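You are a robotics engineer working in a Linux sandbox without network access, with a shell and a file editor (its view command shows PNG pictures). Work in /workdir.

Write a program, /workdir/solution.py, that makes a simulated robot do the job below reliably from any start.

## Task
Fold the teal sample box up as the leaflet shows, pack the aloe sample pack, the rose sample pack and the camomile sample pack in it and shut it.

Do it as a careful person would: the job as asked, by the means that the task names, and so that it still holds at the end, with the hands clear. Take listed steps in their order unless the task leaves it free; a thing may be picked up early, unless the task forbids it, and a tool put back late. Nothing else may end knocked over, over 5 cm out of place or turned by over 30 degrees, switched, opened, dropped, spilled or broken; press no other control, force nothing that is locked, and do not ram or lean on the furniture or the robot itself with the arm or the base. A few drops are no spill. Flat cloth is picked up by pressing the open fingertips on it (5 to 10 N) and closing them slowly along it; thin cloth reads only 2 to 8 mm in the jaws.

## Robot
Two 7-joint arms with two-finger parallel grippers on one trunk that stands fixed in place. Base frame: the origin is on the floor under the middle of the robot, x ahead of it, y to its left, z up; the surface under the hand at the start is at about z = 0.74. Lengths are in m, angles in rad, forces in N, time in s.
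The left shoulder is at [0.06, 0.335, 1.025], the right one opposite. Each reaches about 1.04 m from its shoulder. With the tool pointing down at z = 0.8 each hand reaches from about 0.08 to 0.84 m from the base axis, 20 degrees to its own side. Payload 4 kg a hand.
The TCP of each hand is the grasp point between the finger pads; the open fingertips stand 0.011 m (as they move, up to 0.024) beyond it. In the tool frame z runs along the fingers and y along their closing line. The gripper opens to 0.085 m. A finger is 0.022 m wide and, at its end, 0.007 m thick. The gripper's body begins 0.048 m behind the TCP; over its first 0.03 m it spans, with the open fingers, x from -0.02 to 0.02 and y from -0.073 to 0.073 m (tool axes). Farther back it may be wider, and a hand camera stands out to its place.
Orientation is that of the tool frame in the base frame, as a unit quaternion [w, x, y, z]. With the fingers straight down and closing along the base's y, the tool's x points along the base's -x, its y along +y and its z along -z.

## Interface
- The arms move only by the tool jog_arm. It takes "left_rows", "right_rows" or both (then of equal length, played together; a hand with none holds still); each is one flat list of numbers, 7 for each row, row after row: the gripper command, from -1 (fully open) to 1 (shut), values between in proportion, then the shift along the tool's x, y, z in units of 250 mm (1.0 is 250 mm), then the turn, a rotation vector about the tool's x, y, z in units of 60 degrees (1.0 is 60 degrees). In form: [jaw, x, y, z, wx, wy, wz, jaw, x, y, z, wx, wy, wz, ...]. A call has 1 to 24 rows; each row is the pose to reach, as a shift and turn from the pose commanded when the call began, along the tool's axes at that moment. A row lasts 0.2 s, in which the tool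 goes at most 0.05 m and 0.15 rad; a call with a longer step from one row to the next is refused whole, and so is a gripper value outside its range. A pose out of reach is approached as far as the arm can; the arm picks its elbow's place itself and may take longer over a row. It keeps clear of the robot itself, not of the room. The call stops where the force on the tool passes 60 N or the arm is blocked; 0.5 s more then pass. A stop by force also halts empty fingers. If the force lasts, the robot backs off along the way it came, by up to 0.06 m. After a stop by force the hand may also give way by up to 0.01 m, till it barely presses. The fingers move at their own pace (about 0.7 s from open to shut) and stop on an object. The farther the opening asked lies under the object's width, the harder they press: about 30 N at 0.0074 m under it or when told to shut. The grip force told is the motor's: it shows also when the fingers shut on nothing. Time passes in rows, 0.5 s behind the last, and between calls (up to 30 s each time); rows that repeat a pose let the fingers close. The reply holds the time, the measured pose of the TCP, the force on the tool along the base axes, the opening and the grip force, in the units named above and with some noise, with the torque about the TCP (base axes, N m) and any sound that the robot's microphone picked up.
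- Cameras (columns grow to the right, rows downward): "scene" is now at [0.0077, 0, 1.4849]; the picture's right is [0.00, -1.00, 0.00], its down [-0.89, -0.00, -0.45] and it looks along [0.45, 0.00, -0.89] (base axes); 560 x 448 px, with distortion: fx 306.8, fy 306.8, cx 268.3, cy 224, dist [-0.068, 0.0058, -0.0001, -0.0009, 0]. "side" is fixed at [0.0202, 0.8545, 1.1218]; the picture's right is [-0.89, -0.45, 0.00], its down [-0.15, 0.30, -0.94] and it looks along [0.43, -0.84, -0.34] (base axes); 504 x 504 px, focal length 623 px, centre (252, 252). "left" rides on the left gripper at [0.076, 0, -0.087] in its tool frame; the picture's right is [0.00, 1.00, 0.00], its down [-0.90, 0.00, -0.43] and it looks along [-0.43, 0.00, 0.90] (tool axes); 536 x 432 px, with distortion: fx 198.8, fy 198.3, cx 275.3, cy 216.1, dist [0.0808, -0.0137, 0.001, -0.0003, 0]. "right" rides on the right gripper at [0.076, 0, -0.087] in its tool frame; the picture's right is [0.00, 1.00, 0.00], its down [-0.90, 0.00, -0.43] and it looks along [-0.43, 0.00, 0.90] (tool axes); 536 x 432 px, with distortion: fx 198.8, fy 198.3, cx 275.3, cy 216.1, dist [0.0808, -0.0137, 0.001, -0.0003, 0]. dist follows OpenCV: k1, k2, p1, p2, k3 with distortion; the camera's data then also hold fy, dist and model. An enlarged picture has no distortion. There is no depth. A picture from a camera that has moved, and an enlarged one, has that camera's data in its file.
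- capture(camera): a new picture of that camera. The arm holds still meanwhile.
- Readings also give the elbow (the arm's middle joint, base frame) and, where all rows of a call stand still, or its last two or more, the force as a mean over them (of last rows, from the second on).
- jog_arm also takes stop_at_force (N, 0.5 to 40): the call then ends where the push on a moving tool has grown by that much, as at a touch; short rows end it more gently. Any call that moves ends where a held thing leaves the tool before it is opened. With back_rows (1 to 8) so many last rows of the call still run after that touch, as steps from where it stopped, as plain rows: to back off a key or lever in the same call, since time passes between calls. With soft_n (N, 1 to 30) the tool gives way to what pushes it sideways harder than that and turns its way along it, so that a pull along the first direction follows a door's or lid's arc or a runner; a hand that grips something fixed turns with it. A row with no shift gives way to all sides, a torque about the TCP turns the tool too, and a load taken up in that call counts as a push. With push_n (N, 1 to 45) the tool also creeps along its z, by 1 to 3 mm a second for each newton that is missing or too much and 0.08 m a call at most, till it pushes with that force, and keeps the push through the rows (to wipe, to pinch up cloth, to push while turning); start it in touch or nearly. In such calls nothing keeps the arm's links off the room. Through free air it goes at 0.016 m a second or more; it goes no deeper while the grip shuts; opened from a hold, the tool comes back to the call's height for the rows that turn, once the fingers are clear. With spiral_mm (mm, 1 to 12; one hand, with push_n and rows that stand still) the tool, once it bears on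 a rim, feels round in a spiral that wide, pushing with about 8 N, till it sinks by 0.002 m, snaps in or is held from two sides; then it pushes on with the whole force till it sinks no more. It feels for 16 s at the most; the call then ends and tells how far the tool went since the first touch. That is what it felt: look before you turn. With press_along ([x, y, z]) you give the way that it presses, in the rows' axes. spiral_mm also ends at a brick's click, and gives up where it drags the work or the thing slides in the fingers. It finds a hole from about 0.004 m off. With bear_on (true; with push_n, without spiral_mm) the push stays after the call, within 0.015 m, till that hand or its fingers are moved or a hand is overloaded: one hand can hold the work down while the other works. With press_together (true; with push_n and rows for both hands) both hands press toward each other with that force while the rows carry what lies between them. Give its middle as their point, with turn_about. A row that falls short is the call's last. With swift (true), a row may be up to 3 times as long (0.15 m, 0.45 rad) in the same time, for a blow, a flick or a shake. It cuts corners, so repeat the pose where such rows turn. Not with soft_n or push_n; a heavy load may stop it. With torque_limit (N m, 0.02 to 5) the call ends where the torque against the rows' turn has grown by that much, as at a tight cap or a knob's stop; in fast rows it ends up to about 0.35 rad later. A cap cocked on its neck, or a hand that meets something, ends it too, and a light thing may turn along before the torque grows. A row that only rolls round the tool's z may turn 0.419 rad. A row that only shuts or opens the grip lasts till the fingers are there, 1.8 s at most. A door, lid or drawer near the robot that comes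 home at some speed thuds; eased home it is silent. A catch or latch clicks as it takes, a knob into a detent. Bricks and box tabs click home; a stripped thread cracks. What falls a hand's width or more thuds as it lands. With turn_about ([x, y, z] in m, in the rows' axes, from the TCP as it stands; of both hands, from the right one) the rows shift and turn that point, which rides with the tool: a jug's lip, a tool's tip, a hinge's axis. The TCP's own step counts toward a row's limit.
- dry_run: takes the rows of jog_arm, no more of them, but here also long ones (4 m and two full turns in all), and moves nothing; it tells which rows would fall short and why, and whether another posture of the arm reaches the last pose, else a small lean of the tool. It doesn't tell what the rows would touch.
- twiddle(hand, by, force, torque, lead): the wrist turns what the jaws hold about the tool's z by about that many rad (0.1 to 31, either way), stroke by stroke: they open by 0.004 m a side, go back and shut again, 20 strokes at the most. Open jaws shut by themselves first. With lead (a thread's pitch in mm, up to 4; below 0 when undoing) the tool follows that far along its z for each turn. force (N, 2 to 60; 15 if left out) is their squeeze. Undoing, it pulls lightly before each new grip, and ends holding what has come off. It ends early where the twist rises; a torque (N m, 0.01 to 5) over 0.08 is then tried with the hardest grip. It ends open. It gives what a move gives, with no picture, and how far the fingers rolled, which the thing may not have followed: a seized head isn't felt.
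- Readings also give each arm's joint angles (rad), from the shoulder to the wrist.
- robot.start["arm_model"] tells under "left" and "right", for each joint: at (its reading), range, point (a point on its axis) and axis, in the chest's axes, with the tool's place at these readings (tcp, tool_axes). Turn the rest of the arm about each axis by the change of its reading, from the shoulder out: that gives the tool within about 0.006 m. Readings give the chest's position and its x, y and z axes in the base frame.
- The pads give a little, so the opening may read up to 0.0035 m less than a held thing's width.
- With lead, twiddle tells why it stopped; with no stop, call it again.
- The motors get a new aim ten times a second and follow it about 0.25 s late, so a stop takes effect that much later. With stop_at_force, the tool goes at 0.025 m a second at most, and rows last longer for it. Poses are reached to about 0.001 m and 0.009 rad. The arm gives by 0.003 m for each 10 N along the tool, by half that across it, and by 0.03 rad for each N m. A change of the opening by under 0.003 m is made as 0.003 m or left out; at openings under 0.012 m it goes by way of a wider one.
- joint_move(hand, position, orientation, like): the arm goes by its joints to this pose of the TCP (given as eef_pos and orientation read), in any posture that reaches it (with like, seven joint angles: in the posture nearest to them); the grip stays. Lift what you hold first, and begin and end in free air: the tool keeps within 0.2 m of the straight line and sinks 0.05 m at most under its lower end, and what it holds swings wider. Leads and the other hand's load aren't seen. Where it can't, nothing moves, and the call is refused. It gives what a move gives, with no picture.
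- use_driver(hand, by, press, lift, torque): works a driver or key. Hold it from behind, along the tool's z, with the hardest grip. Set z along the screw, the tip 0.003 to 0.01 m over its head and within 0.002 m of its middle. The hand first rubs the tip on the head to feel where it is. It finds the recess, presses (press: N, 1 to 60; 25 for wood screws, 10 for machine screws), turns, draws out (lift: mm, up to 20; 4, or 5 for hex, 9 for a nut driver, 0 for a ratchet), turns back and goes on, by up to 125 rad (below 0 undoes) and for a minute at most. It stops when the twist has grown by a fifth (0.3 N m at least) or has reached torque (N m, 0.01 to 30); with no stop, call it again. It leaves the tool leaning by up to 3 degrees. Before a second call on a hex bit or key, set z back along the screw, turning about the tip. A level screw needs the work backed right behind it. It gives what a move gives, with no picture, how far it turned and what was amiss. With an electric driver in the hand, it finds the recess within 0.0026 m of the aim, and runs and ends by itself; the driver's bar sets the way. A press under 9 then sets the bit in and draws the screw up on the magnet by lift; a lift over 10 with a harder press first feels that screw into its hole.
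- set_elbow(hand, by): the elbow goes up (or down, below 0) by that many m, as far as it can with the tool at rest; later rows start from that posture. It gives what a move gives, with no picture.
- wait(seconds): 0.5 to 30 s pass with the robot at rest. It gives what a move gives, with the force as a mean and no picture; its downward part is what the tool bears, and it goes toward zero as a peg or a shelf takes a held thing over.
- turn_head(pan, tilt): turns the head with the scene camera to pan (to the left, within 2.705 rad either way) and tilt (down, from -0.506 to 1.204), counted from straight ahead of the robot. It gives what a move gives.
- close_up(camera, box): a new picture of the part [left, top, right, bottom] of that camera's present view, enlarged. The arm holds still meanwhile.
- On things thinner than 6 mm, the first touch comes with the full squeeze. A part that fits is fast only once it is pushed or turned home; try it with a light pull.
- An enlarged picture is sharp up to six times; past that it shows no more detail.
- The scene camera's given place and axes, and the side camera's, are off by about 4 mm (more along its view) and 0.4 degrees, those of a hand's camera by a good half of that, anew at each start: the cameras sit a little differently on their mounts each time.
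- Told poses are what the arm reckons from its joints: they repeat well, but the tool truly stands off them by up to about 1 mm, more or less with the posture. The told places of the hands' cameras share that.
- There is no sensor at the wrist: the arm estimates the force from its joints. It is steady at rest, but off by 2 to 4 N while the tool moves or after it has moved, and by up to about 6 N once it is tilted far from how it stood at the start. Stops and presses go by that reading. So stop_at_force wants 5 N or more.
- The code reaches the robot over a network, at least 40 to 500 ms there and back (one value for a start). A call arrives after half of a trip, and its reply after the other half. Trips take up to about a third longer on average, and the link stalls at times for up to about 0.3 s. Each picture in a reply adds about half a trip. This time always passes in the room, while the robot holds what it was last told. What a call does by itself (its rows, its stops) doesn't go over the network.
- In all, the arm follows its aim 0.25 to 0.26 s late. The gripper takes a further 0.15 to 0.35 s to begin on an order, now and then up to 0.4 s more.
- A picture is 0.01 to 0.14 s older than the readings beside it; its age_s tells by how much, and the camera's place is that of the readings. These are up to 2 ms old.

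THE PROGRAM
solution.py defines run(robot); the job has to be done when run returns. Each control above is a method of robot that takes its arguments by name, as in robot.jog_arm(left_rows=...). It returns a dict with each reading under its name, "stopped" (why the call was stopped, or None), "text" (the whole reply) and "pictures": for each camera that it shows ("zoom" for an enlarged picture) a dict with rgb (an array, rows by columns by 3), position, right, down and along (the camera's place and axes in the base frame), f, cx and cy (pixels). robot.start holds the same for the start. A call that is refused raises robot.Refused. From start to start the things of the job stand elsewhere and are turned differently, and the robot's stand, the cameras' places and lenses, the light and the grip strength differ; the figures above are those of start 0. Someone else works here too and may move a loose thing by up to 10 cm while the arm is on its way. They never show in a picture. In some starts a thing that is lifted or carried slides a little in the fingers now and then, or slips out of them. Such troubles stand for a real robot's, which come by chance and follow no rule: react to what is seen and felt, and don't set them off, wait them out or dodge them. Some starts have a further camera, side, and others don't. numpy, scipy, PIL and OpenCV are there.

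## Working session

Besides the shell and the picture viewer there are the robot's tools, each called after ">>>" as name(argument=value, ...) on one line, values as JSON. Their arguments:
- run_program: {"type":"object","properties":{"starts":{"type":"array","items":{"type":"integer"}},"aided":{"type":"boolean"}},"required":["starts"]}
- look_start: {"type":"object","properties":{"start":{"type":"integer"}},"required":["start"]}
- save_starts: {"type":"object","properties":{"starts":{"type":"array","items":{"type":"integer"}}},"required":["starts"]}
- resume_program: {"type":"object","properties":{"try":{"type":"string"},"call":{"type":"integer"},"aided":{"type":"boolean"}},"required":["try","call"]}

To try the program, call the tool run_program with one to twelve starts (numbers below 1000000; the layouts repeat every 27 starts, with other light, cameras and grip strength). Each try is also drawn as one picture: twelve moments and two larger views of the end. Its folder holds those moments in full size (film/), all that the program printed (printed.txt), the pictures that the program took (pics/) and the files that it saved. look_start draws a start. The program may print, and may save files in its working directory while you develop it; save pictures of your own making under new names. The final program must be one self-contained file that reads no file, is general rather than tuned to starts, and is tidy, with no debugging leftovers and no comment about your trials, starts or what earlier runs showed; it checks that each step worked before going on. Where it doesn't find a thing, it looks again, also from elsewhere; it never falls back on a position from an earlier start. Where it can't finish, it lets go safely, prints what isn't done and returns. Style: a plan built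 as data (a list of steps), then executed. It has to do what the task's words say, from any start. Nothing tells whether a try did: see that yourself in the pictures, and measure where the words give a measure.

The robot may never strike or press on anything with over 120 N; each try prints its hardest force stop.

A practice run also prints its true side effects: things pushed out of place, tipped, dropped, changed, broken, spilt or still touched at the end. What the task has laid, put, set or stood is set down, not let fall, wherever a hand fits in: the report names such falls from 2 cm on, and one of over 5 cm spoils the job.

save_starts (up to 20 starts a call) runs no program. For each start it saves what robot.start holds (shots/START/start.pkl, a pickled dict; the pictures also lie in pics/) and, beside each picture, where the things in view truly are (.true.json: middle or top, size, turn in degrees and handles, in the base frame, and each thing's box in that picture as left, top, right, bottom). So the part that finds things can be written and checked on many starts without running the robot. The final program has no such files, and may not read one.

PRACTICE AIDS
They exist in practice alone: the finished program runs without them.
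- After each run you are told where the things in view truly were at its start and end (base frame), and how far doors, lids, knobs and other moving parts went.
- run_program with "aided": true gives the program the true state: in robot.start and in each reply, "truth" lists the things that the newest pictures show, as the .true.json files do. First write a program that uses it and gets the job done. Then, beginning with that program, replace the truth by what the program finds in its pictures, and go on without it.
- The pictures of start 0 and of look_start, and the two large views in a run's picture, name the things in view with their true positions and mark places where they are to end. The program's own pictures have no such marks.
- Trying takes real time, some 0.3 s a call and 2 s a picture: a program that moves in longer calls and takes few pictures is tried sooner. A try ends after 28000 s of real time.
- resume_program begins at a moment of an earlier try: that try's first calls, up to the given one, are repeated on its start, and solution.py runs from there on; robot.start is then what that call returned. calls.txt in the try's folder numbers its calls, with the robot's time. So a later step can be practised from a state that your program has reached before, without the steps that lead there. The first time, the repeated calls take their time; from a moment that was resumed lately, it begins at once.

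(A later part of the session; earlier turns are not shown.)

View /tmp/m.png

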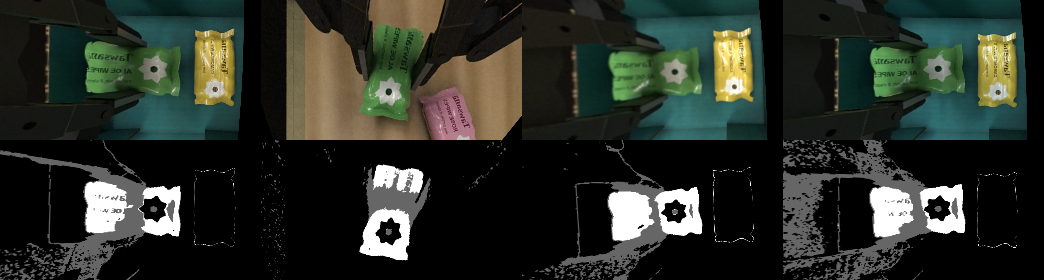

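```bash
cd /workdir && ls && wc -l src/*.py && cat src/j_pack.py
```

```text
dev
pics
runs
shots
solution.py
src
start0
   60 src/a_head.py
  121 src/b_card.py
  203 src/c_see.py
   23 src/d_body.py
   89 src/e_pose.py
  149 src/f_cell.py
  120 src/g_hold.py
  279 src/h_fold.py
  119 src/i_lid.py
  279 src/j_pack.py
 1442 total

# ---------------------------------------------------------------- packing

Berth = namedtuple("Berth", "azimuth landing place")
BERTHS = {"camomile": Berth(90, (25, 0), (58, 0)),
          "aloe": Berth(0, (-28, 0), (-28, -38)),
          "rose": Berth(0, (-28, 38), (-28, 38))}
PACK_GRIP, PACK_FREE = 44, 60
WALLS = np.array([SIDE_X, EAR_Y])


def seek_pack(c, name):
    """Finds a pack with the head; failing that with the hand out of the way, then with the hand's camera."""
    middle = np.r_[c.packs[name].centre, 0] if name in c.packs else c.room_point((0, -250, 0))
    pack = find_pack(c.close_up(middle[None], 170), name, middle, 220)
    if not pack:
        c.go(right=[room_pose(c, 450, -420, 250, facing(90))])
        pack = find_pack(c.close_up(middle[None], 330), name, middle, 420)
    for y in (-300, -120):
        if not pack:
            c.go(right=[room_pose(c, c.card["x"], c.card["y"] + y, 250, facing(90, 0, -15))])
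            pack = find_pack(c.capture("right"), name, middle, 420)
    if not pack:
        raise Failed(f"the {name} pack is not to be found")
    c.packs[name] = pack
    return pack


def footprint(c, pack, along, across):
    """A pack's place in the box frame, and how far a rectangle about it (half sizes) reaches along X and Y."""
    return c.box_point((*pack.centre, 0))[:2], abs(rz(pack.heading - c.card["yaw"])[:2, :2]) @ (along, across)


def pack_grip(c, pack):
    """The pose that takes a pack across its middle, and the same grip on a pack lying along X at the origin."""
    place, span = footprint(c, pack, 11, PACK_FREE / 2 + 13)
    point, jaw = np.r_[place, 4], PACK_FREE + 10
    if (abs(place) < WALLS).all():
        point, jaw = np.r_[np.clip(place, span - (98, 76), (98, 81) - span), 4 + 2 * HALF], PACK_FREE
    azimuth = (pack.heading + 40) % 180 - 40 - c.card["yaw"]
    turn = in_reach(c, "right", facing(azimuth), point, (265, 700))
    return tips(turn, point, 50).opened(jaw), tips(rz(-azimuth) @ turn, (0, 0, 4), 50).opened(PACK_GRIP)


def way_off_wall(c, pack):
    """The shift that makes room for the fingers between the box and a pack outside it; zero if there is room."""
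    place, span = footprint(c, pack, 48, 52)
    beyond = abs(place) - WALLS
    return np.sign(place) * np.where((beyond > 0) & (beyond < span).all(), span - beyond + 45, 0)


def draw_off_wall(c, pack):
    """Comes down with shut fingers till they touch the pack, and draws it along under them."""
    top = tips(c.aim("right").turn, c.box_point((*pack.centre, 16)))
    c.go(right=[top.shifted(z=55)] * 3)
    with suppress(Failed):
        c.go(step=12, wary=True, right=[top])
    end = c.aim("right").shifted(*way_off_wall(c, pack))
    c.go(step=6, right=[end, end.shifted(z=12)])
    c.go(right=[end.shifted(z=70)])


def hover_over_pack(c, name):
    """Brings the hand above a pack and follows it, till a high look and a lower one find it where it was."""
    pack, agreed = seek_pack(c, name), 0
    for _ in range(10):
        above = pack_grip(c, pack)[0].shifted(z=55 if agreed else 75)
        c.go(right=[above.shifted(z=10), above])
        expected, pack = pack, find_pack(c.capture("right"), name, pack.centre, 200)
        agreed = agreed + 1 if pack and np.linalg.norm(pack.centre - expected.centre) < 6 else 0
        if not pack:
            c.go(right=[above.shifted(0, -110, 60)])
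            pack = seek_pack(c, name)
        elif way_off_wall(c, pack).any():
            draw_off_wall(c, pack)
        elif agreed > 1:
            c.packs[name] = pack
            return pack
    raise Failed(f"the looks do not agree on where the {name} pack lies")


def pick_pack(c, name, grip):
    """Takes a pack softly across its middle and lifts it clear of the others."""
    c.go(step=12, wary=True, right=[grip])
    c.go(right=[grip.opened(jaw) for jaw in (56, 48, PACK_GRIP, PACK_GRIP)])
    c.holds["right"] = "pack"
    c.go(step=10, right=[grip.opened(PACK_GRIP).shifted(z=30)])
    if np.linalg.norm(offset_in_hand(c, name)) > 15:
        raise Failed(f"the {name} pack is held too far from its middle")


def offset_in_hand(c, name):
    """How far the held pack's middle is from the grasp point, judged by its end under the hand's camera."""
    if c.readings["right_grip_force"] < 1.0:
        c.holds["right"] = None
        raise Failed(f"the {name} pack is not in the fingers")
    tcp, turn = tool_pose(c.readings, "right")
    pack = find_pack(c.capture("right"), name, tcp, 130, tcp[2] - 11)
    if not pack:
        raise Failed(f"the {name} pack is not to be seen in the fingers")
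    return (((pack.outline - tcp[:2]) @ unit(turn[:2, 0])).max() - 48) * unit(c.aim("right").turn[:2, 0])


def put_pack(c, name, hold):
    """Sets the held pack down where the hand has room in the box, then slides it to its place."""
    azimuth, landing, place = BERTHS[name]
    down = hold.turned(rz(azimuth)).shifted(*landing, 2 * HALF)
    c.look()
    c.go(step=35, right=[c.aim("right").shifted(z=39)] + [down.shifted(z=z) for z in (66, 66, 50, 35, 25, 18)])
    down = down.shifted(*-offset_in_hand(c, name))
    free = down.opened(PACK_FREE)
    c.go(step=12, right=[down.shifted(z=12), down, down, free, free, free.shifted(z=65)])
    c.holds["right"] = None
    if place != landing:
        way = unit(np.subtract(place, landing))
        start, end = (tips(facing(azimuth), (*point, 8)) for point in (landing - 52 * way, place - 37 * way))
        c.go(right=[start.shifted(z=64)] * 2 + [start.shifted(z=15)])
        c.go(step=9, right=[start, end, end.shifted(*(-5 * way)), end.shifted(*(-5 * way), 20)])


def stow_pack(c, attempt, name):
    release(c, "right")
    c.look()
    pack = hover_over_pack(c, name)
    place, (grip, hold) = c.box_point((*pack.centre, 0))[:2], pack_grip(c, pack)
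    if np.linalg.norm(place - BERTHS[name].place) < 30 and np.linalg.norm(place - grip.tcp[:2]) > 8:
        print(f"The {name} pack slipped into its place and lies too near the wall to be taken again")
    else:
        pick_pack(c, name, grip)
        put_pack(c, name, hold)
    c.go(right=[c.aim("right").shifted(z=60), tips(facing(BERTHS[name].azimuth), (0, -220, 130), PACK_FREE)])


def pack_stowed(c, name):
    c.look()
    middle = c.room_point((0, 0, 0))
    pack = find_pack(c.close_up(middle[None], 150), name, middle, 170)
    if not pack:
        return False
    c.packs[name] = pack
    outline = (pack.outline - middle[:2]) @ rz(c.card["yaw"])[:2, :2]
    return (abs(outline) < (96, 78)).all()


# ---------------------------------------------------------------- shutting

def on_lid(opening, distance, flap=0.0, beyond=0.0):
    """A point on the outside of the lid at this opening, or beyond its end on the flap."""
    slope = opening - flap
    return np.array([0, BACK_Y - distance * cos(opening) - beyond * cos(slope) + HALF * sin(slope),
                     HALF + WALL + distance * sin(opening) + beyond * sin(slope) + HALF * cos(slope)])


def spanning(front, rear):
    """The pose with one fingertip on each of two points."""
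    _, y, z = np.subtract(rear, front)
    return finger(facing(0, 0, heading(y, -z)), front, np.hypot(y, z), 1)


def lower_lid(c):
    """The left hand pushes the lid up and over, and ends with one finger on it and one behind the back wall."""
    def under(back, distance, lean):
        point = rx(back) @ (0, distance, -HALF) + (0, BACK_Y, HALF)
        return poke(facing(0, 0, lean), point, (0, -sin(back), cos(back)))

    take_hold(c, "right", "near wall's front end", 30)
    first = (c.measure("back wall", 10, 95) - 4, 185, 68)
    c.go(left=[under(*first).shifted(0, 85, 95), under(*first).shifted(0, 62, 10)])
    c.go(step=12, left=[under(*values) for values in ramp(12, *zip(first, (90, WALL + 62, 72)))]
         + [poke(facing(0, 0, lean), on_lid(a, 62), (0, -sin(a), -cos(a))) for a, lean in ramp(12, (90, 40), (72, 55))])
    c.go(left=[finger(facing(0, 0, 54), on_lid(40, 62), gap, 1) for gap in ramp(14, (5, 83))])
    free = c.aim("right").opened(25)
    c.go(right=[free, free, free.shifted(0, -50, 45), free.shifted(0, -110, 70)])
    c.holds["right"] = None
    c.go(left=[spanning(on_lid(a, 62), (0, 88.1, 22)) for a in ramp(5, (38, 24))])
    c.expect({"back wall": 90, "lid": 63, "near back ear": 90, "far back ear": 90})


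def shut_lid(c, attempt):
    """While the left hand keeps the lid low, the right turns the flap in behind the front wall and presses it home."""
    def tucking(opening, flap, beyond):
        return spanning(on_lid(opening, LID, flap, beyond), on_lid(opening, 126) + (0, 0, 2))

    if "lid" in c.springy:
        c.expect({"back wall": LID_SLOPE, "flap": 60})
        c.measure("lid", 0, 90)
    lower_lid(c)
    ready = tucking(26, 40, 33)
    c.go(right=[ready.shifted(0, -50, 40), ready.shifted(z=20), ready])
    c.go(right=[tucking(*values) for values in ramp(16, (24, 20), (45, 122), (33, 26))
                + ramp(8, (20, 11.5), (122, 112), (26, 24))])
    c.go(right=[finger(facing(0, 0, lean), on_lid(a, 126), 42, -1) for a, lean in ramp(8, (11.5, 3), (-27, 0))],
         left=[spanning(on_lid(a, 62), (0, 88.1, 22)) for a in ramp(8, (20, 4))])
    above = tips(facing(0, 0, -10), on_lid(0, 140) + (0, 0, 40))
    c.go(right=[c.aim("right").shifted(z=35), above, above])
    c.go(step=5, right=[above.shifted(z=-42)] * 3 + [above])
    c.go(step=20, left=[c.aim("left").shifted(0, 30, 30)])
    c.go(left=[tips(facing(0, 0, 25), (0, 230, 150), 60)], right=[tips(facing(0, 0, -15), (0, -220, 150), 60)])
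    c.expect({"back wall": 89, "lid": 91, "flap": 88})


def lid_shut(c):
    """The lid has to stay down by itself, with no flap showing before the front wall."""
    c.robot.wait(seconds=2)
    c.look()
    return c.measure("lid", 30, 96) > 85 and c.measure("flap", 10, 90) > 50


# ---------------------------------------------------------------- the plan

Step = namedtuple("Step", "title act check details", defaults=[()])
ATTEMPTS = 4

PLAN = [
    Step("find the blank and the bench's edge", survey, surveyed),
    Step("slide the blank to the bench's edge", slide_to_edge, at_edge),
    Step("fold the near side up", raise_near_side, partial(side_stands, side="near")),
    Step("fold the far side up", raise_far_side, partial(side_stands, side="far")),
    *[Step(f"fold the {side} front ear in", fold_ear, ear_stays, (side, "front")) for side in SIDES],
    Step("fold the front wall up", stand_front_wall, front_wall_raised),
    Step("roll the inner wall over the ears", tuck_inner_wall, inner_wall_tucked),
    Step("click the tabs home", seat_tabs, tabs_seated),
    Step("make room for the lid", make_room, front_wall_held),
    *[Step(f"fold the {side} back ear in", fold_ear, ear_stays, (side, "back")) for side in SIDES],
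    Step("fold the back wall up", raise_back_wall, back_wall_raised),
    *[Step(f"turn the {side} wing up", twist_wing, wing_raised, (side,)) for side in ("far", "near")],
    *[Step(f"crease the {side} wing", crease_wing, wing_stands, (side,)) for side in SIDES],
    Step("fold the lid's flap", fold_flap, flap_folded),
    *[Step(f"pack the {name} sample pack", stow_pack, pack_stowed, (name,)) for name in BERTHS],
    Step("shut the lid", shut_lid, lid_shut),
]


def let_go(c):
    """Sets down what is held, opens the fingers and draws both hands clear of the box."""
    def open_and_rise(hand):
        pose = c.aim(hand)
        if c.holds[hand] == "pack":
            pose = pose.shifted(z=30 - pose.tcp[2])
            c.go(step=12, **{hand: [pose]})
        c.holds[hand] = None
        free = pose.opened(min(85, c.gap(hand) + 18) if c.gap(hand) > 1.2 else 0)
        back = free.backed(70)
        c.go(step=25, **{hand: [free, free, back, back.shifted(z=max(0, 200 - back.tcp[2]))]})

    def stand_by(hand):
        y, azimuth = (450, 0) if hand == "left" else (-150, 90)
        c.travel(hand, room_pose(c, 430, y, 270, facing(azimuth)))

    for move in (open_and_rise, stand_by):
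        for hand in HANDS:
            try:
                move(hand)
            except (Failed, c.robot.Refused) as trouble:
                print(f"The {hand} hand could not draw right back: {trouble}")


def carry_out(c, step):
    """Does a step till its check passes; tells whether it did."""
    for attempt in range(ATTEMPTS):
        try:
            step.act(c, attempt, *step.details)
            if step.check(c, *step.details):
                return True
            print(f"Not right yet: {step.title}")
        except (Failed, c.robot.Refused) as trouble:
            print(f"Could not {step.title}: {trouble}")
            let_go(c)
    return False


def run(robot):
    cell = Cell(robot)
    for index, step in enumerate(PLAN):
        if not carry_out(cell, step):
            let_go(cell)
            print("Not done: " + "; ".join(later.title for later in PLAN[index:]))
            return
    print("The box is folded, packed and shut.")
```

```bash
cd /workdir && cat dev/t_hand.py; cat dev/ed.py; cat dev/mk.py; cat dev/sum.sh; ls runs | tail -20
```

```text
# right-camera pictures of runs made with the final build
import sys,glob,json
exec(''.join(open(f).read() for f in sorted(glob.glob('/workdir/src/[a-z]_*.py'))))
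def pic(f):
    d=json.load(open(f[:-4]+'.json')); d['rgb']=cv2.imread(f)[...,::-1]
    V=View('right',d,{'right':np.zeros(6)},[]); A=np.array([[0,1,0],[-.9026,0,-.4305],[-.4305,0,.9026]])
    turn=V.axes.T@A; return V,V.position-turn@(76,0,-87),turn
def sub(f,a,b):
    import glob
    f=glob.glob('/workdir/src/'+f+'_*.py')[0] if len(f)==1 else f
    s=open(f).read(); assert s.count(a)==1,(f,a,s.count(a)); open(f,'w').write(s.replace(a,b))
def func(f,name,new):
    """replace a top-level def (or a method if name has a dot) by new text"""
    import glob,ast
    f=glob.glob('/workdir/src/'+f+'_*.py')[0]; s=open(f).read(); L=s.split('\n'); body=ast.parse(s).body
    for part in name.split('.'):
        node=[n for n in body if getattr(n,'name','')==part][0]; body=node.body
    a=min([node.lineno]+[d.lineno for d in node.decorator_list])-1; b=node.end_lineno
    if not new.strip():
        while b<len(L) and not L[b].strip(): b+=1
    L[a:b]=new.strip('\n').split('\n') if new.strip() else []
    open(f,'w').write('\n'.join(L))
#!/usr/bin/env python3
# mk.py final | mk.py LAST | mk.py LAST run FIRST   -> writes solution.py (dev harness unless final)
import sys,glob,pickle
src=''.join(open(f).read() for f in sorted(glob.glob('/workdir/src/[a-z]_*.py')))
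a=sys.argv[1:]
if a[-1].endswith('.py'): src+=open(a.pop()).read()
if a[0]!='final':
    st,first,call,model=None,0,0,None
    if len(a)>1:
        first=int(a[2]); _,call,st=[l for l in open(f'/workdir/runs/{a[1]}/states.txt') if l.startswith(a[2]+' ')][0].split(' ',2); print('resume',a[1],'call',call)
        s=pickle.load(open('/workdir/shots/0/start.pkl','rb')); model={k:s[k] for k in('arm_model',)}
    src+=f'\nSTATE={st!r}\nFIRST={first}\nLAST={a[0]}\nCALL0={call}\nMODEL={model!r}\n'+open('/workdir/dev/hook.py').read()
compile(src,'s','exec'); open('/workdir/solution.py','w').write(src)
#!/bin/bash
# short summary of runs: sum.sh 034
for d in /workdir/runs/$1_*; do echo "#### $(basename $d)"; python3 - $d <<'P'
import sys,re
o=''
for l in open(sys.argv[1]+'/log.txt'):
    l=l.rstrip()
    if l.startswith('=='): m=re.match(r'== (\d+).*t (\d+)$',l); o+=f' [{m[1]}]'
    elif l.startswith(' measure'):
        m=re.match(r' measure#(\d+) (.*) (\S+) true (\S+)',l); nm=''.join(w[0] for w in m[2].split())
        bad=m[4]!='None' and abs(float(m[3])-float(m[4]))>3.5
        o+=f' {nm}{float(m[3]):.0f}'+(f'(#{m[1]} TRUE {m[4]})' if bad else '')
    elif l.startswith(' look'):
        m=re.search(r'#(\d+).*off (\S+) \[(.*?)\](?: err \[(.*?)\] (\S+))?',l)
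        e=max(abs(float(x)) for x in m[4].split()) if m[4] else 0
        if e>2.5 or ',' in m[3]: o+=f' <look#{m[1]} off {m[2]} {m[3]} err {e}>'
    elif 'left the tool' in l and l.startswith('   >>') and 'heard' not in l: o+=' ~'
    elif l=="   >> ['heard: click, click']": o+=' cc'
    elif l.startswith(('!!','   >>','   REF')): o+='\n  '+l.strip()[:170]+'\n'
print(o.replace('\n\n','\n'))
P
done
039_start329
039_start358
039_start387
039_start416
039_start444
039_start472
040_start299
041_start299
042_start299
043_start299
044_start299
045_start299
046_start501
046_start529
046_start557
046_start585
046_start613
046_start642
046_start671
046_start701
```

```bash
cd /workdir && cat src/a_head.py src/b_card.py src/c_see.py
```

```text
"""Folds the teal sample box as the leaflet shows, packs the three sample packs and shuts it.

Lengths are in mm and angles in degrees. The room frame is the robot's base frame with z = 0 on the bench.
The box frame has its origin under the middle of the box's floor, X towards the far side wall, Y towards the lid.
"""
import re
from collections import namedtuple
from contextlib import suppress
from functools import partial

import cv2
import numpy as np
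from scipy.optimize import least_squares
from scipy.spatial.transform import Rotation

BENCH = np.array([0.0, 0.0, 740.0])
HANDS = ("left", "right")
SHOULDERS = {"left": np.array([60.0, 335.0, 285.0]), "right": np.array([60.0, -335.0, 285.0])}
SIDES = {"near": -1, "far": 1}


class Failed(Exception):
    """A step did not do what it should."""


def sin(a):
    return np.sin(np.radians(a))


def cos(a):
    return np.cos(np.radians(a))


def heading(x, y):
    return float(np.degrees(np.arctan2(y, x)))


def spin(axis, a):
    return cv2.Rodrigues(np.radians(a) * np.array(axis, float))[0]


def rx(a):
    return spin((1, 0, 0), a)


def ry(a):
    return spin((0, 1, 0), a)


def rz(a):
    return spin((0, 0, 1), a)


def unit(v):
    return v / np.maximum(np.linalg.norm(v, axis=-1, keepdims=True), 1e-9)


def in_room(position):
    return np.array(position, float) * 1000 - BENCH


# ---------------------------------------------------------------- the card

HALF = 1.5
SIDE_X, EAR_Y, WING_X = 101.6, 83.2, 97.0
FRONT_Y, BACK_Y, LID_Y, FLAP_Y = -86.4, 86.6, 135.8, 298.8
SLOT_X, SLOT_Y = 56.0, -79.6
WALL, LID = LID_Y - BACK_Y, FLAP_Y - LID_Y

Panel = namedtuple("Panel", "parent outline normals cuts")


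def panel(parent, outline, cuts):
    """A convex panel of the flat blank. Its last edge is its hinge; cuts lists the edges that are cut."""
    outline = np.array([(x, y, HALF) for x, y in outline])
    normals = unit(np.cross(np.roll(outline, -1, 0) - outline, (0, 0, 1)))
    return Panel(parent, outline, normals * np.sign((outline[0] - outline.mean(0)) @ normals[0]), cuts)


def strip(parent, y0, y1, x0, x1, cuts=(0, 2)):
    return panel(parent, [(x0, y0), (x1, y1), (-x1, y1), (-x0, y0)], cuts)


def blank():
    panels = {
        "floor": strip(None, FRONT_Y, BACK_Y, SIDE_X, SIDE_X, ()),
        "front wall": strip("floor", FRONT_Y, -135.3, 102, 102),
        "wall top": strip("front wall", -135.3, -142.1, 99, 99),
        "inner wall": strip("wall top", -142.1, -189, 99, 96, (0, 1, 2)),
        "back wall": strip("floor", BACK_Y, LID_Y, 102, 102),
        "lid": strip("back wall", LID_Y, FLAP_Y, WING_X, WING_X, ()),
        "flap": strip("lid", FLAP_Y, 339, 92, 80.5, (0, 1, 2)),
    }
    for side, s in SIDES.items():
        for name, parent, outline, cuts in (
                ("side", "floor", [(SIDE_X, -EAR_Y), (150.5, -EAR_Y), (150.5, EAR_Y), (SIDE_X, EAR_Y)], (1,)),
                ("front ear", side + " side",
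                 [(148.5, -EAR_Y), (148.5, -123), (138.5, -143), (104.5, -143), (104.5, -EAR_Y)], range(4)),
                ("back ear", side + " side",
                 [(148.5, EAR_Y), (148.5, 120), (138.5, 140), (104.5, 140), (104.5, EAR_Y)], range(4)),
                ("wing", "lid", [(WING_X, 291), (137.5, 276), (137.5, 186), (129, 168), (117, 153), (107, 145),
                                 (WING_X, 141.5)], range(6))):
            panels[f"{side} {name}"] = panel(parent, [(s * x, y) for x, y in outline], cuts)
    return panels


PANELS = blank()
PLACE = ("x", "y", "yaw")


def panel_poses(card):
    """Turn and shift of each panel. card holds the box's place (PLACE) and each panel's fold angle."""
    poses = {"floor": (rz(card["yaw"]), np.array([card["x"], card["y"], 0.0]))}
    for name, p in PANELS.items():
        if p.parent:
            turn, shift = poses[p.parent]
            dx, dy, _ = p.normals[-1]
            fold = spin((-dy, dx, 0), card[name])
            poses[name] = (turn @ fold, turn @ (p.outline[0] - fold @ p.outline[0]) + shift)
    return poses


def carried_by(name):
    """A panel and all that fold with it."""
    return [name] + [n for child, p in PANELS.items() if p.parent == name for n in carried_by(child)]


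def cast(poses, eye, rays):
    """How far each ray from the eye goes till it meets one of these panels, and whether it sees teal there."""
    depth, teal = np.full(len(rays), np.inf), np.zeros(len(rays), bool)
    for name, (turn, shift) in poses.items():
        p = PANELS[name]
        normals = np.vstack([p.normals, (0, 0, 1), (0, 0, -1)])
        room = np.r_[(p.outline * p.normals).sum(1), 2 * HALF, 0] - normals @ ((eye - shift) @ turn)
        slope = normals @ turn.T @ rays.T + 1e-12
        reach = room[:, None] / slope
        entries = np.where(slope < 0, reach, -np.inf)
        entry = entries.max(0)
        hit = (entry < np.where(slope > 0, reach, np.inf).min(0)) & (entry < depth)
        depth[hit], teal[hit] = entry[hit], ~np.isin(entries[:, hit].argmax(0), list(p.cuts))
        if name == "floor":
            x, y, _ = ((eye - shift + rays[hit] * entry[hit, None]) @ turn).T
            teal[hit] = (abs(abs(x) - SLOT_X) > 18) | (abs(y - SLOT_Y) > 2.1)
    return depth, teal


Marks = namedtuple("Marks", "panel point along outward")


def select(marks, keep):
    return Marks(*(column[keep] for column in marks))


def placed(poses, panels, points):
    turns, shifts = (np.array(column)[panels] for column in zip(*poses.values()))
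    return np.einsum("nij,nj->ni", turns, points) + shifts


def borders(card, view, spacing=5):
    """Points on the panels' edges at which this view should show the teal ending."""
    poses, eye, rows = panel_poses(card), view.eye(), []
    for index, (name, (turn, shift)) in enumerate(poses.items()):
        p, local_eye = PANELS[name], (eye - shift) @ turn
        face = np.array([0, 0, HALF * np.sign(local_eye[2] - HALF)])
        for k, (a, b) in enumerate(zip(p.outline, np.roll(p.outline, -1, 0))):
            sight, count = unit(local_eye - (a + b) / 2), int(np.linalg.norm(b - a) / spacing)
            bare = k in p.cuts and sight @ p.normals[k] > 0.5
            if abs(sight[2]) > 0.08:
                rows += [(index, a + (b - a) * (i + 0.5) / count + face, unit(b - a), p.normals[k], bare)
                         for i in range(count)]
    *marks, bare = (np.array(column) for column in zip(*rows))
    marks = Marks(*marks)
    points = placed(poses, marks.panel, marks.point)
    along, outward = (placed(poses, marks.panel, marks.point + v) - points for v in (marks.along, marks.outward))
    across = unit(np.cross(along, points - eye))
    across *= np.sign((across * outward).sum(1))[:, None]
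    within, beside, beyond = (cast(poses, eye, unit(points + offset - eye))[0] - np.linalg.norm(points - eye, axis=1)
                              for offset in (-outward, 2.5 * across, 6 * across))
    shown, alone = (within > -2) & (beside > -2), np.isinf(beside) & np.isinf(beyond)
    return select(marks, shown & (alone | bare & (view.grain(points) < 1.3)) & view.shows(points))


# ---------------------------------------------------------------- seeing

MOUNT_DOUBT = {"scene": np.array([4, 4, 7, 0.4, 0.4, 0.4]), "left": np.array([2.5, 2.5, 4, 0.25, 0.25, 0.25])}
MOUNT_DOUBT["right"] = MOUNT_DOUBT["left"]


class View:
    """A picture and its camera. mounts holds each camera's error of place and turn, body the robot as balls."""

    def __init__(self, camera, picture, mounts, body):
        self.camera, self.mounts, self.body = camera, mounts, body
        self.rgb = np.asarray(picture["rgb"], np.float32)
        self.size = np.array(self.rgb.shape[1::-1])
        self.position = in_room(picture["position"])
        self.axes = np.array([picture[k] for k in ("right", "down", "along")], float)
        self.focal = np.array([picture["f"], picture.get("fy", picture["f"])])
        self.centre = np.array([picture["cx"], picture["cy"]]) - 0.5
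        self.dist = np.array(picture.get("dist", np.zeros(5)), float)
        r, g, b = cv2.split(cv2.GaussianBlur(self.rgb, (0, 0), 0.6))
        self.teal = np.clip(((np.minimum(g, b) - r) / (g + 25) - 0.08) / 0.25, 0, 1)
        self.hue, self.saturation, self.value = cv2.split(cv2.cvtColor(cv2.merge([r, g, b]) / 255, cv2.COLOR_RGB2HSV))
        coloured = (self.saturation > 0.22) & (self.value > 0.3)
        brown = coloured & (abs(self.hue - 30) < 14)
        self.wood_hue = np.median(self.hue[brown]) if brown.any() else 33
        self.wood = (coloured & (abs(self.hue - self.wood_hue) < 8)).astype(np.float32)

    def eye(self):
        return self.position + self.mounts[self.camera][:3] @ self.axes

    def grain(self, points):
        """The size of a pixel at these points."""
        return (points - self.position) @ self.axes[2] / self.focal[0]

    def project(self, points):
        local = (points - self.eye()) @ (spin(self.mounts[self.camera][3:], 1) @ self.axes).T
        x, y = (np.clip(local[..., k] / np.maximum(local[..., 2], 1), -2, 2) for k in (0, 1))
        k1, k2, p1, p2, k3 = self.dist
        rr = np.minimum(x * x + y * y, 3.5)
        bulge = 1 + rr * (k1 + rr * (k2 + rr * k3))
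        return np.stack([x * bulge + 2 * p1 * x * y + p2 * (rr + 2 * x * x),
                         y * bulge + p1 * (rr + 2 * y * y) + 2 * p2 * x * y], -1) * self.focal + self.centre

    def shows(self, points):
        """Which points lie in the picture and are not hidden by the robot."""
        pixels, rays = self.project(points), unit(points - self.eye())
        clear = ((pixels > 4) & (pixels < self.size - 5)).all(-1)
        for centre, radius in self.body:
            offset = centre - self.eye()
            depth = rays @ offset
            clear &= (offset @ offset - depth ** 2 > radius ** 2) | (depth < 0)
        return clear

    @staticmethod
    def sample(image, pixels):
        return cv2.remap(image, pixels.astype(np.float32), None, cv2.INTER_LINEAR)

    def from_above(self, image, centre, reach, cell, height=0.0):
        """The image laid on a level plane; rows run along y, columns along x. Also gives each cell's place."""
        steps = np.arange(-reach, reach + cell / 2, cell)
        grid = np.dstack([*np.meshgrid(centre[0] + steps, centre[1] + steps), np.full((len(steps),) * 2, height)])
        return self.sample(image.astype(np.float32), self.project(grid)), grid

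    def shadow(self, points):
        """Where on the bench these points appear to lie."""
        rays = points - self.eye()
        return (self.eye() - rays * self.eye()[2] / rays[:, 2:])[:, :2]


def search_card(view, card, reach, turns):
    """The place, within reach and these turns of the expected one, at which the card's shape fits best."""
    cell, span, best = 4, 480, (-np.inf, card)
    teal, _ = view.from_above(view.teal - view.wood, (card["x"], card["y"]), reach + span, cell)
    for turn in turns:
        trial, shape = dict(card, yaw=card["yaw"] + turn), np.zeros((2 * span // cell + 1,) * 2, np.float32)
        for name, (matrix, shift) in panel_poses(trial).items():
            shadow = view.shadow(PANELS[name].outline @ matrix.T + shift) - (card["x"], card["y"])
            cv2.fillConvexPoly(shape, np.round((shadow + span) / cell).astype(np.int32), 1)
        _, score, _, (column, row) = cv2.minMaxLoc(cv2.matchTemplate(teal, shape, cv2.TM_CCORR))
        if score > best[0]:
            best = (score, dict(trial, x=card["x"] - reach + column * cell, y=card["y"] - reach + row * cell))
    return best[1]


def find_borders(view, card, reach):
    """Looks within reach of each expected border for the true one: marks, pixels, weighted normals, share found.

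    Level panels weigh most, as their place hangs least on the fold angles.
    """
    marks, poses = borders(card, view), panel_poses(card)
    if not len(marks.panel):
        return marks, np.zeros((0, 2)), np.zeros((0, 2)), 0.0
    points = placed(poses, marks.panel, marks.point)
    pixels = view.project(points)
    along, outward = (view.project(placed(poses, marks.panel, marks.point + v)) - pixels
                      for v in (marks.along, marks.outward))
    normals = unit(along[:, ::-1] * (1, -1))
    normals *= np.sign((normals * outward).sum(1))[:, None]
    width = np.ceil(max(reach / np.median(view.grain(points)), 1.5))
    steps = np.arange(-width - 2, width + 2.1, 0.25)
    profile = view.sample(view.teal, pixels[:, None] + steps[:, None] * normals[:, None])
    inner, outer, steps = profile[:, 2:-14], profile[:, 14:-2], steps[8:-8]
    level = (inner + outer) / 2
    drops = (inner - outer > 0.5) & (profile[:, 8:-8] >= level) & (profile[:, 9:-7] < level + 0.05)
    nearest = np.where(drops, abs(steps), np.inf).argmin(1)
    found = drops.any(1)
    pixels = pixels + (steps[nearest, None] + 0.125) * normals
    weights = np.array([1.0 if turn[2, 2] > 0.7 else 0.3 for turn, _ in poses.values()])[marks.panel]
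    return select(marks, found), pixels[found], (normals * weights[:, None])[found], np.average(found, weights=weights)


def fit_card(views, card, doubts, reaches=(8, 5, 3, 1.5), calibrate=False):
    """Fits the values named in doubts, and with calibrate the cameras' mounts, to the borders in the views.

    Gives the card and the share of the expected borders that the worst view shows where the fit puts them.
    """
    names, mounts = list(doubts), views[0].mounts
    cameras = sorted({view.camera for view in views}) if calibrate else []
    prior = np.r_[[card[name] for name in names], np.zeros(6 * len(cameras))]
    doubt = np.concatenate([list(doubts.values())] + [MOUNT_DOUBT[camera] for camera in cameras])

    def adopt(values):
        mounts.update(zip(cameras, values[len(names):].reshape(-1, 6).copy()))
        return {**card, **dict(zip(names, values))}

    def errors(values, matches):
        poses = panel_poses(adopt(values))
        misses = np.concatenate([((view.project(placed(poses, marks.panel, marks.point)) - pixels) * normals).sum(1)
                                 for view, (marks, pixels, normals, _) in zip(views, matches)])
        return np.r_[np.sign(misses) * np.sqrt(np.log1p(misses ** 2)), (values - prior) / doubt]

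    values = np.concatenate([prior[:len(names)]] + [mounts[camera] for camera in cameras])
    for reach in reaches:
        matches = [find_borders(view, adopt(values), reach) for view in views]
        values = least_squares(errors, values, args=(matches,), x_scale="jac", max_nfev=12, xtol=1e-4, ftol=1e-4).x
    return adopt(values), min(find_borders(view, adopt(values), 1.5)[3] for view in views)


def corners(card, names=PANELS):
    poses = panel_poses(card)
    return np.vstack([PANELS[name].outline @ poses[name][0].T + poses[name][1] for name in names])


def swept(card, name, low, high, panels):
    """Corners of the space that these panels take while one fold goes from low to high."""
    return np.vstack([corners({**card, name: angle}, panels) for angle in np.linspace(low, high, 5)])


def measure_fold(view, card, name, low, high, space):
    """The fold angle between low and high at which the drawn card is most like the picture of that space."""
    eye, shadow, moving = view.eye(), view.shadow(space), carried_by(name)
    first, last = shadow.min(0) - 3, shadow.max(0) + 3
    seen, grid = view.from_above(view.teal, (first + last) / 2, (last - first).max() / 2,
                                 np.sqrt((last - first).prod() / 15000))
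    seen, grid = seen.ravel(), grid.reshape(-1, 3)
    keep = ((grid[:, :2] > first) & (grid[:, :2] < last)).all(1) & view.shows(grid)
    seen, rays = seen[keep], unit(grid[keep] - eye)
    depth, teal = cast({n: pose for n, pose in panel_poses(card).items() if n not in moving}, eye, rays)

    def unlikeness(angle):
        poses = panel_poses({**card, name: angle})
        own_depth, own_teal = cast({n: poses[n] for n in moving}, eye, rays)
        return abs(np.where(own_depth < depth, own_teal, teal) - seen).sum()

    rough = min(np.arange(low, high + 1, 2.0), key=unlikeness)
    return min(rough + np.arange(-1.5, 1.6, 0.5), key=unlikeness)


def find_bench_edge(views, card):
    """The bench's front edge as (x at y = 0, heading of its normal), or None."""
    across, along, best = np.arange(card["x"] - 380, card["x"] - 50), np.arange(-350, 450, 8) + card["y"], (0.3, None)
    for angle in np.arange(-10, 10.1, 0.5):
        grid = np.dstack([*np.meshgrid(across, along), np.zeros((len(along), len(across)))]) @ rz(angle).T
        bench = sum(view.sample(view.wood, view.project(grid)) for view in views)
        known = sum(view.sample(1 - view.teal, view.project(grid)) for view in views)
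        rise = np.convolve(bench.sum(0) / (known.sum(0) + 5), [1] * 8 + [-1] * 8, "valid") / 8
        if rise.max() > best[0]:
            best = (rise.max(), (across[rise.argmax() + 9] / cos(angle), angle))
    return best[1]


Pack = namedtuple("Pack", "centre heading outline")
PACK_HUES = {"aloe": (45, 112), "rose": (-85, -24), "camomile": (9, 38)}


def find_pack(view, name, centre, reach, height=16.0):
    """The patch of a pack's size and colour (hues counted from the wood's) near centre, or None."""
    low, high = PACK_HUES[name]
    hue = (view.hue - view.wood_hue + 180) % 360 - 180
    coloured = (view.saturation > (0.42 if name == "camomile" else 0.16)) & (view.value > 0.3)
    mask, grid = view.from_above(coloured & (hue > low) & (hue < high), centre, reach, 1.0, height)
    mask = cv2.morphologyEx((mask > 0.5).astype(np.uint8), cv2.MORPH_OPEN, np.ones((3, 3)))
    mask = cv2.morphologyEx(mask, cv2.MORPH_CLOSE, np.ones((7, 7)))
    found = []
    for contour in cv2.findContours(mask, cv2.RETR_EXTERNAL, cv2.CHAIN_APPROX_SIMPLE)[0]:
        hull = cv2.convexHull(contour)
        middle, sides, angle = cv2.minAreaRect(hull)
        misfit = abs(max(sides) - 100) + abs(min(sides) - 52)
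        if misfit < 40 and cv2.contourArea(contour) > 1500:
            outline = cv2.boxPoints((middle, sides, angle)) + grid[0, 0, :2]
            found.append((misfit, Pack(outline.mean(0), angle + (90 if sides[1] > sides[0] else 0), outline)))
    return min(found, key=lambda item: item[0])[1] if found else None
```

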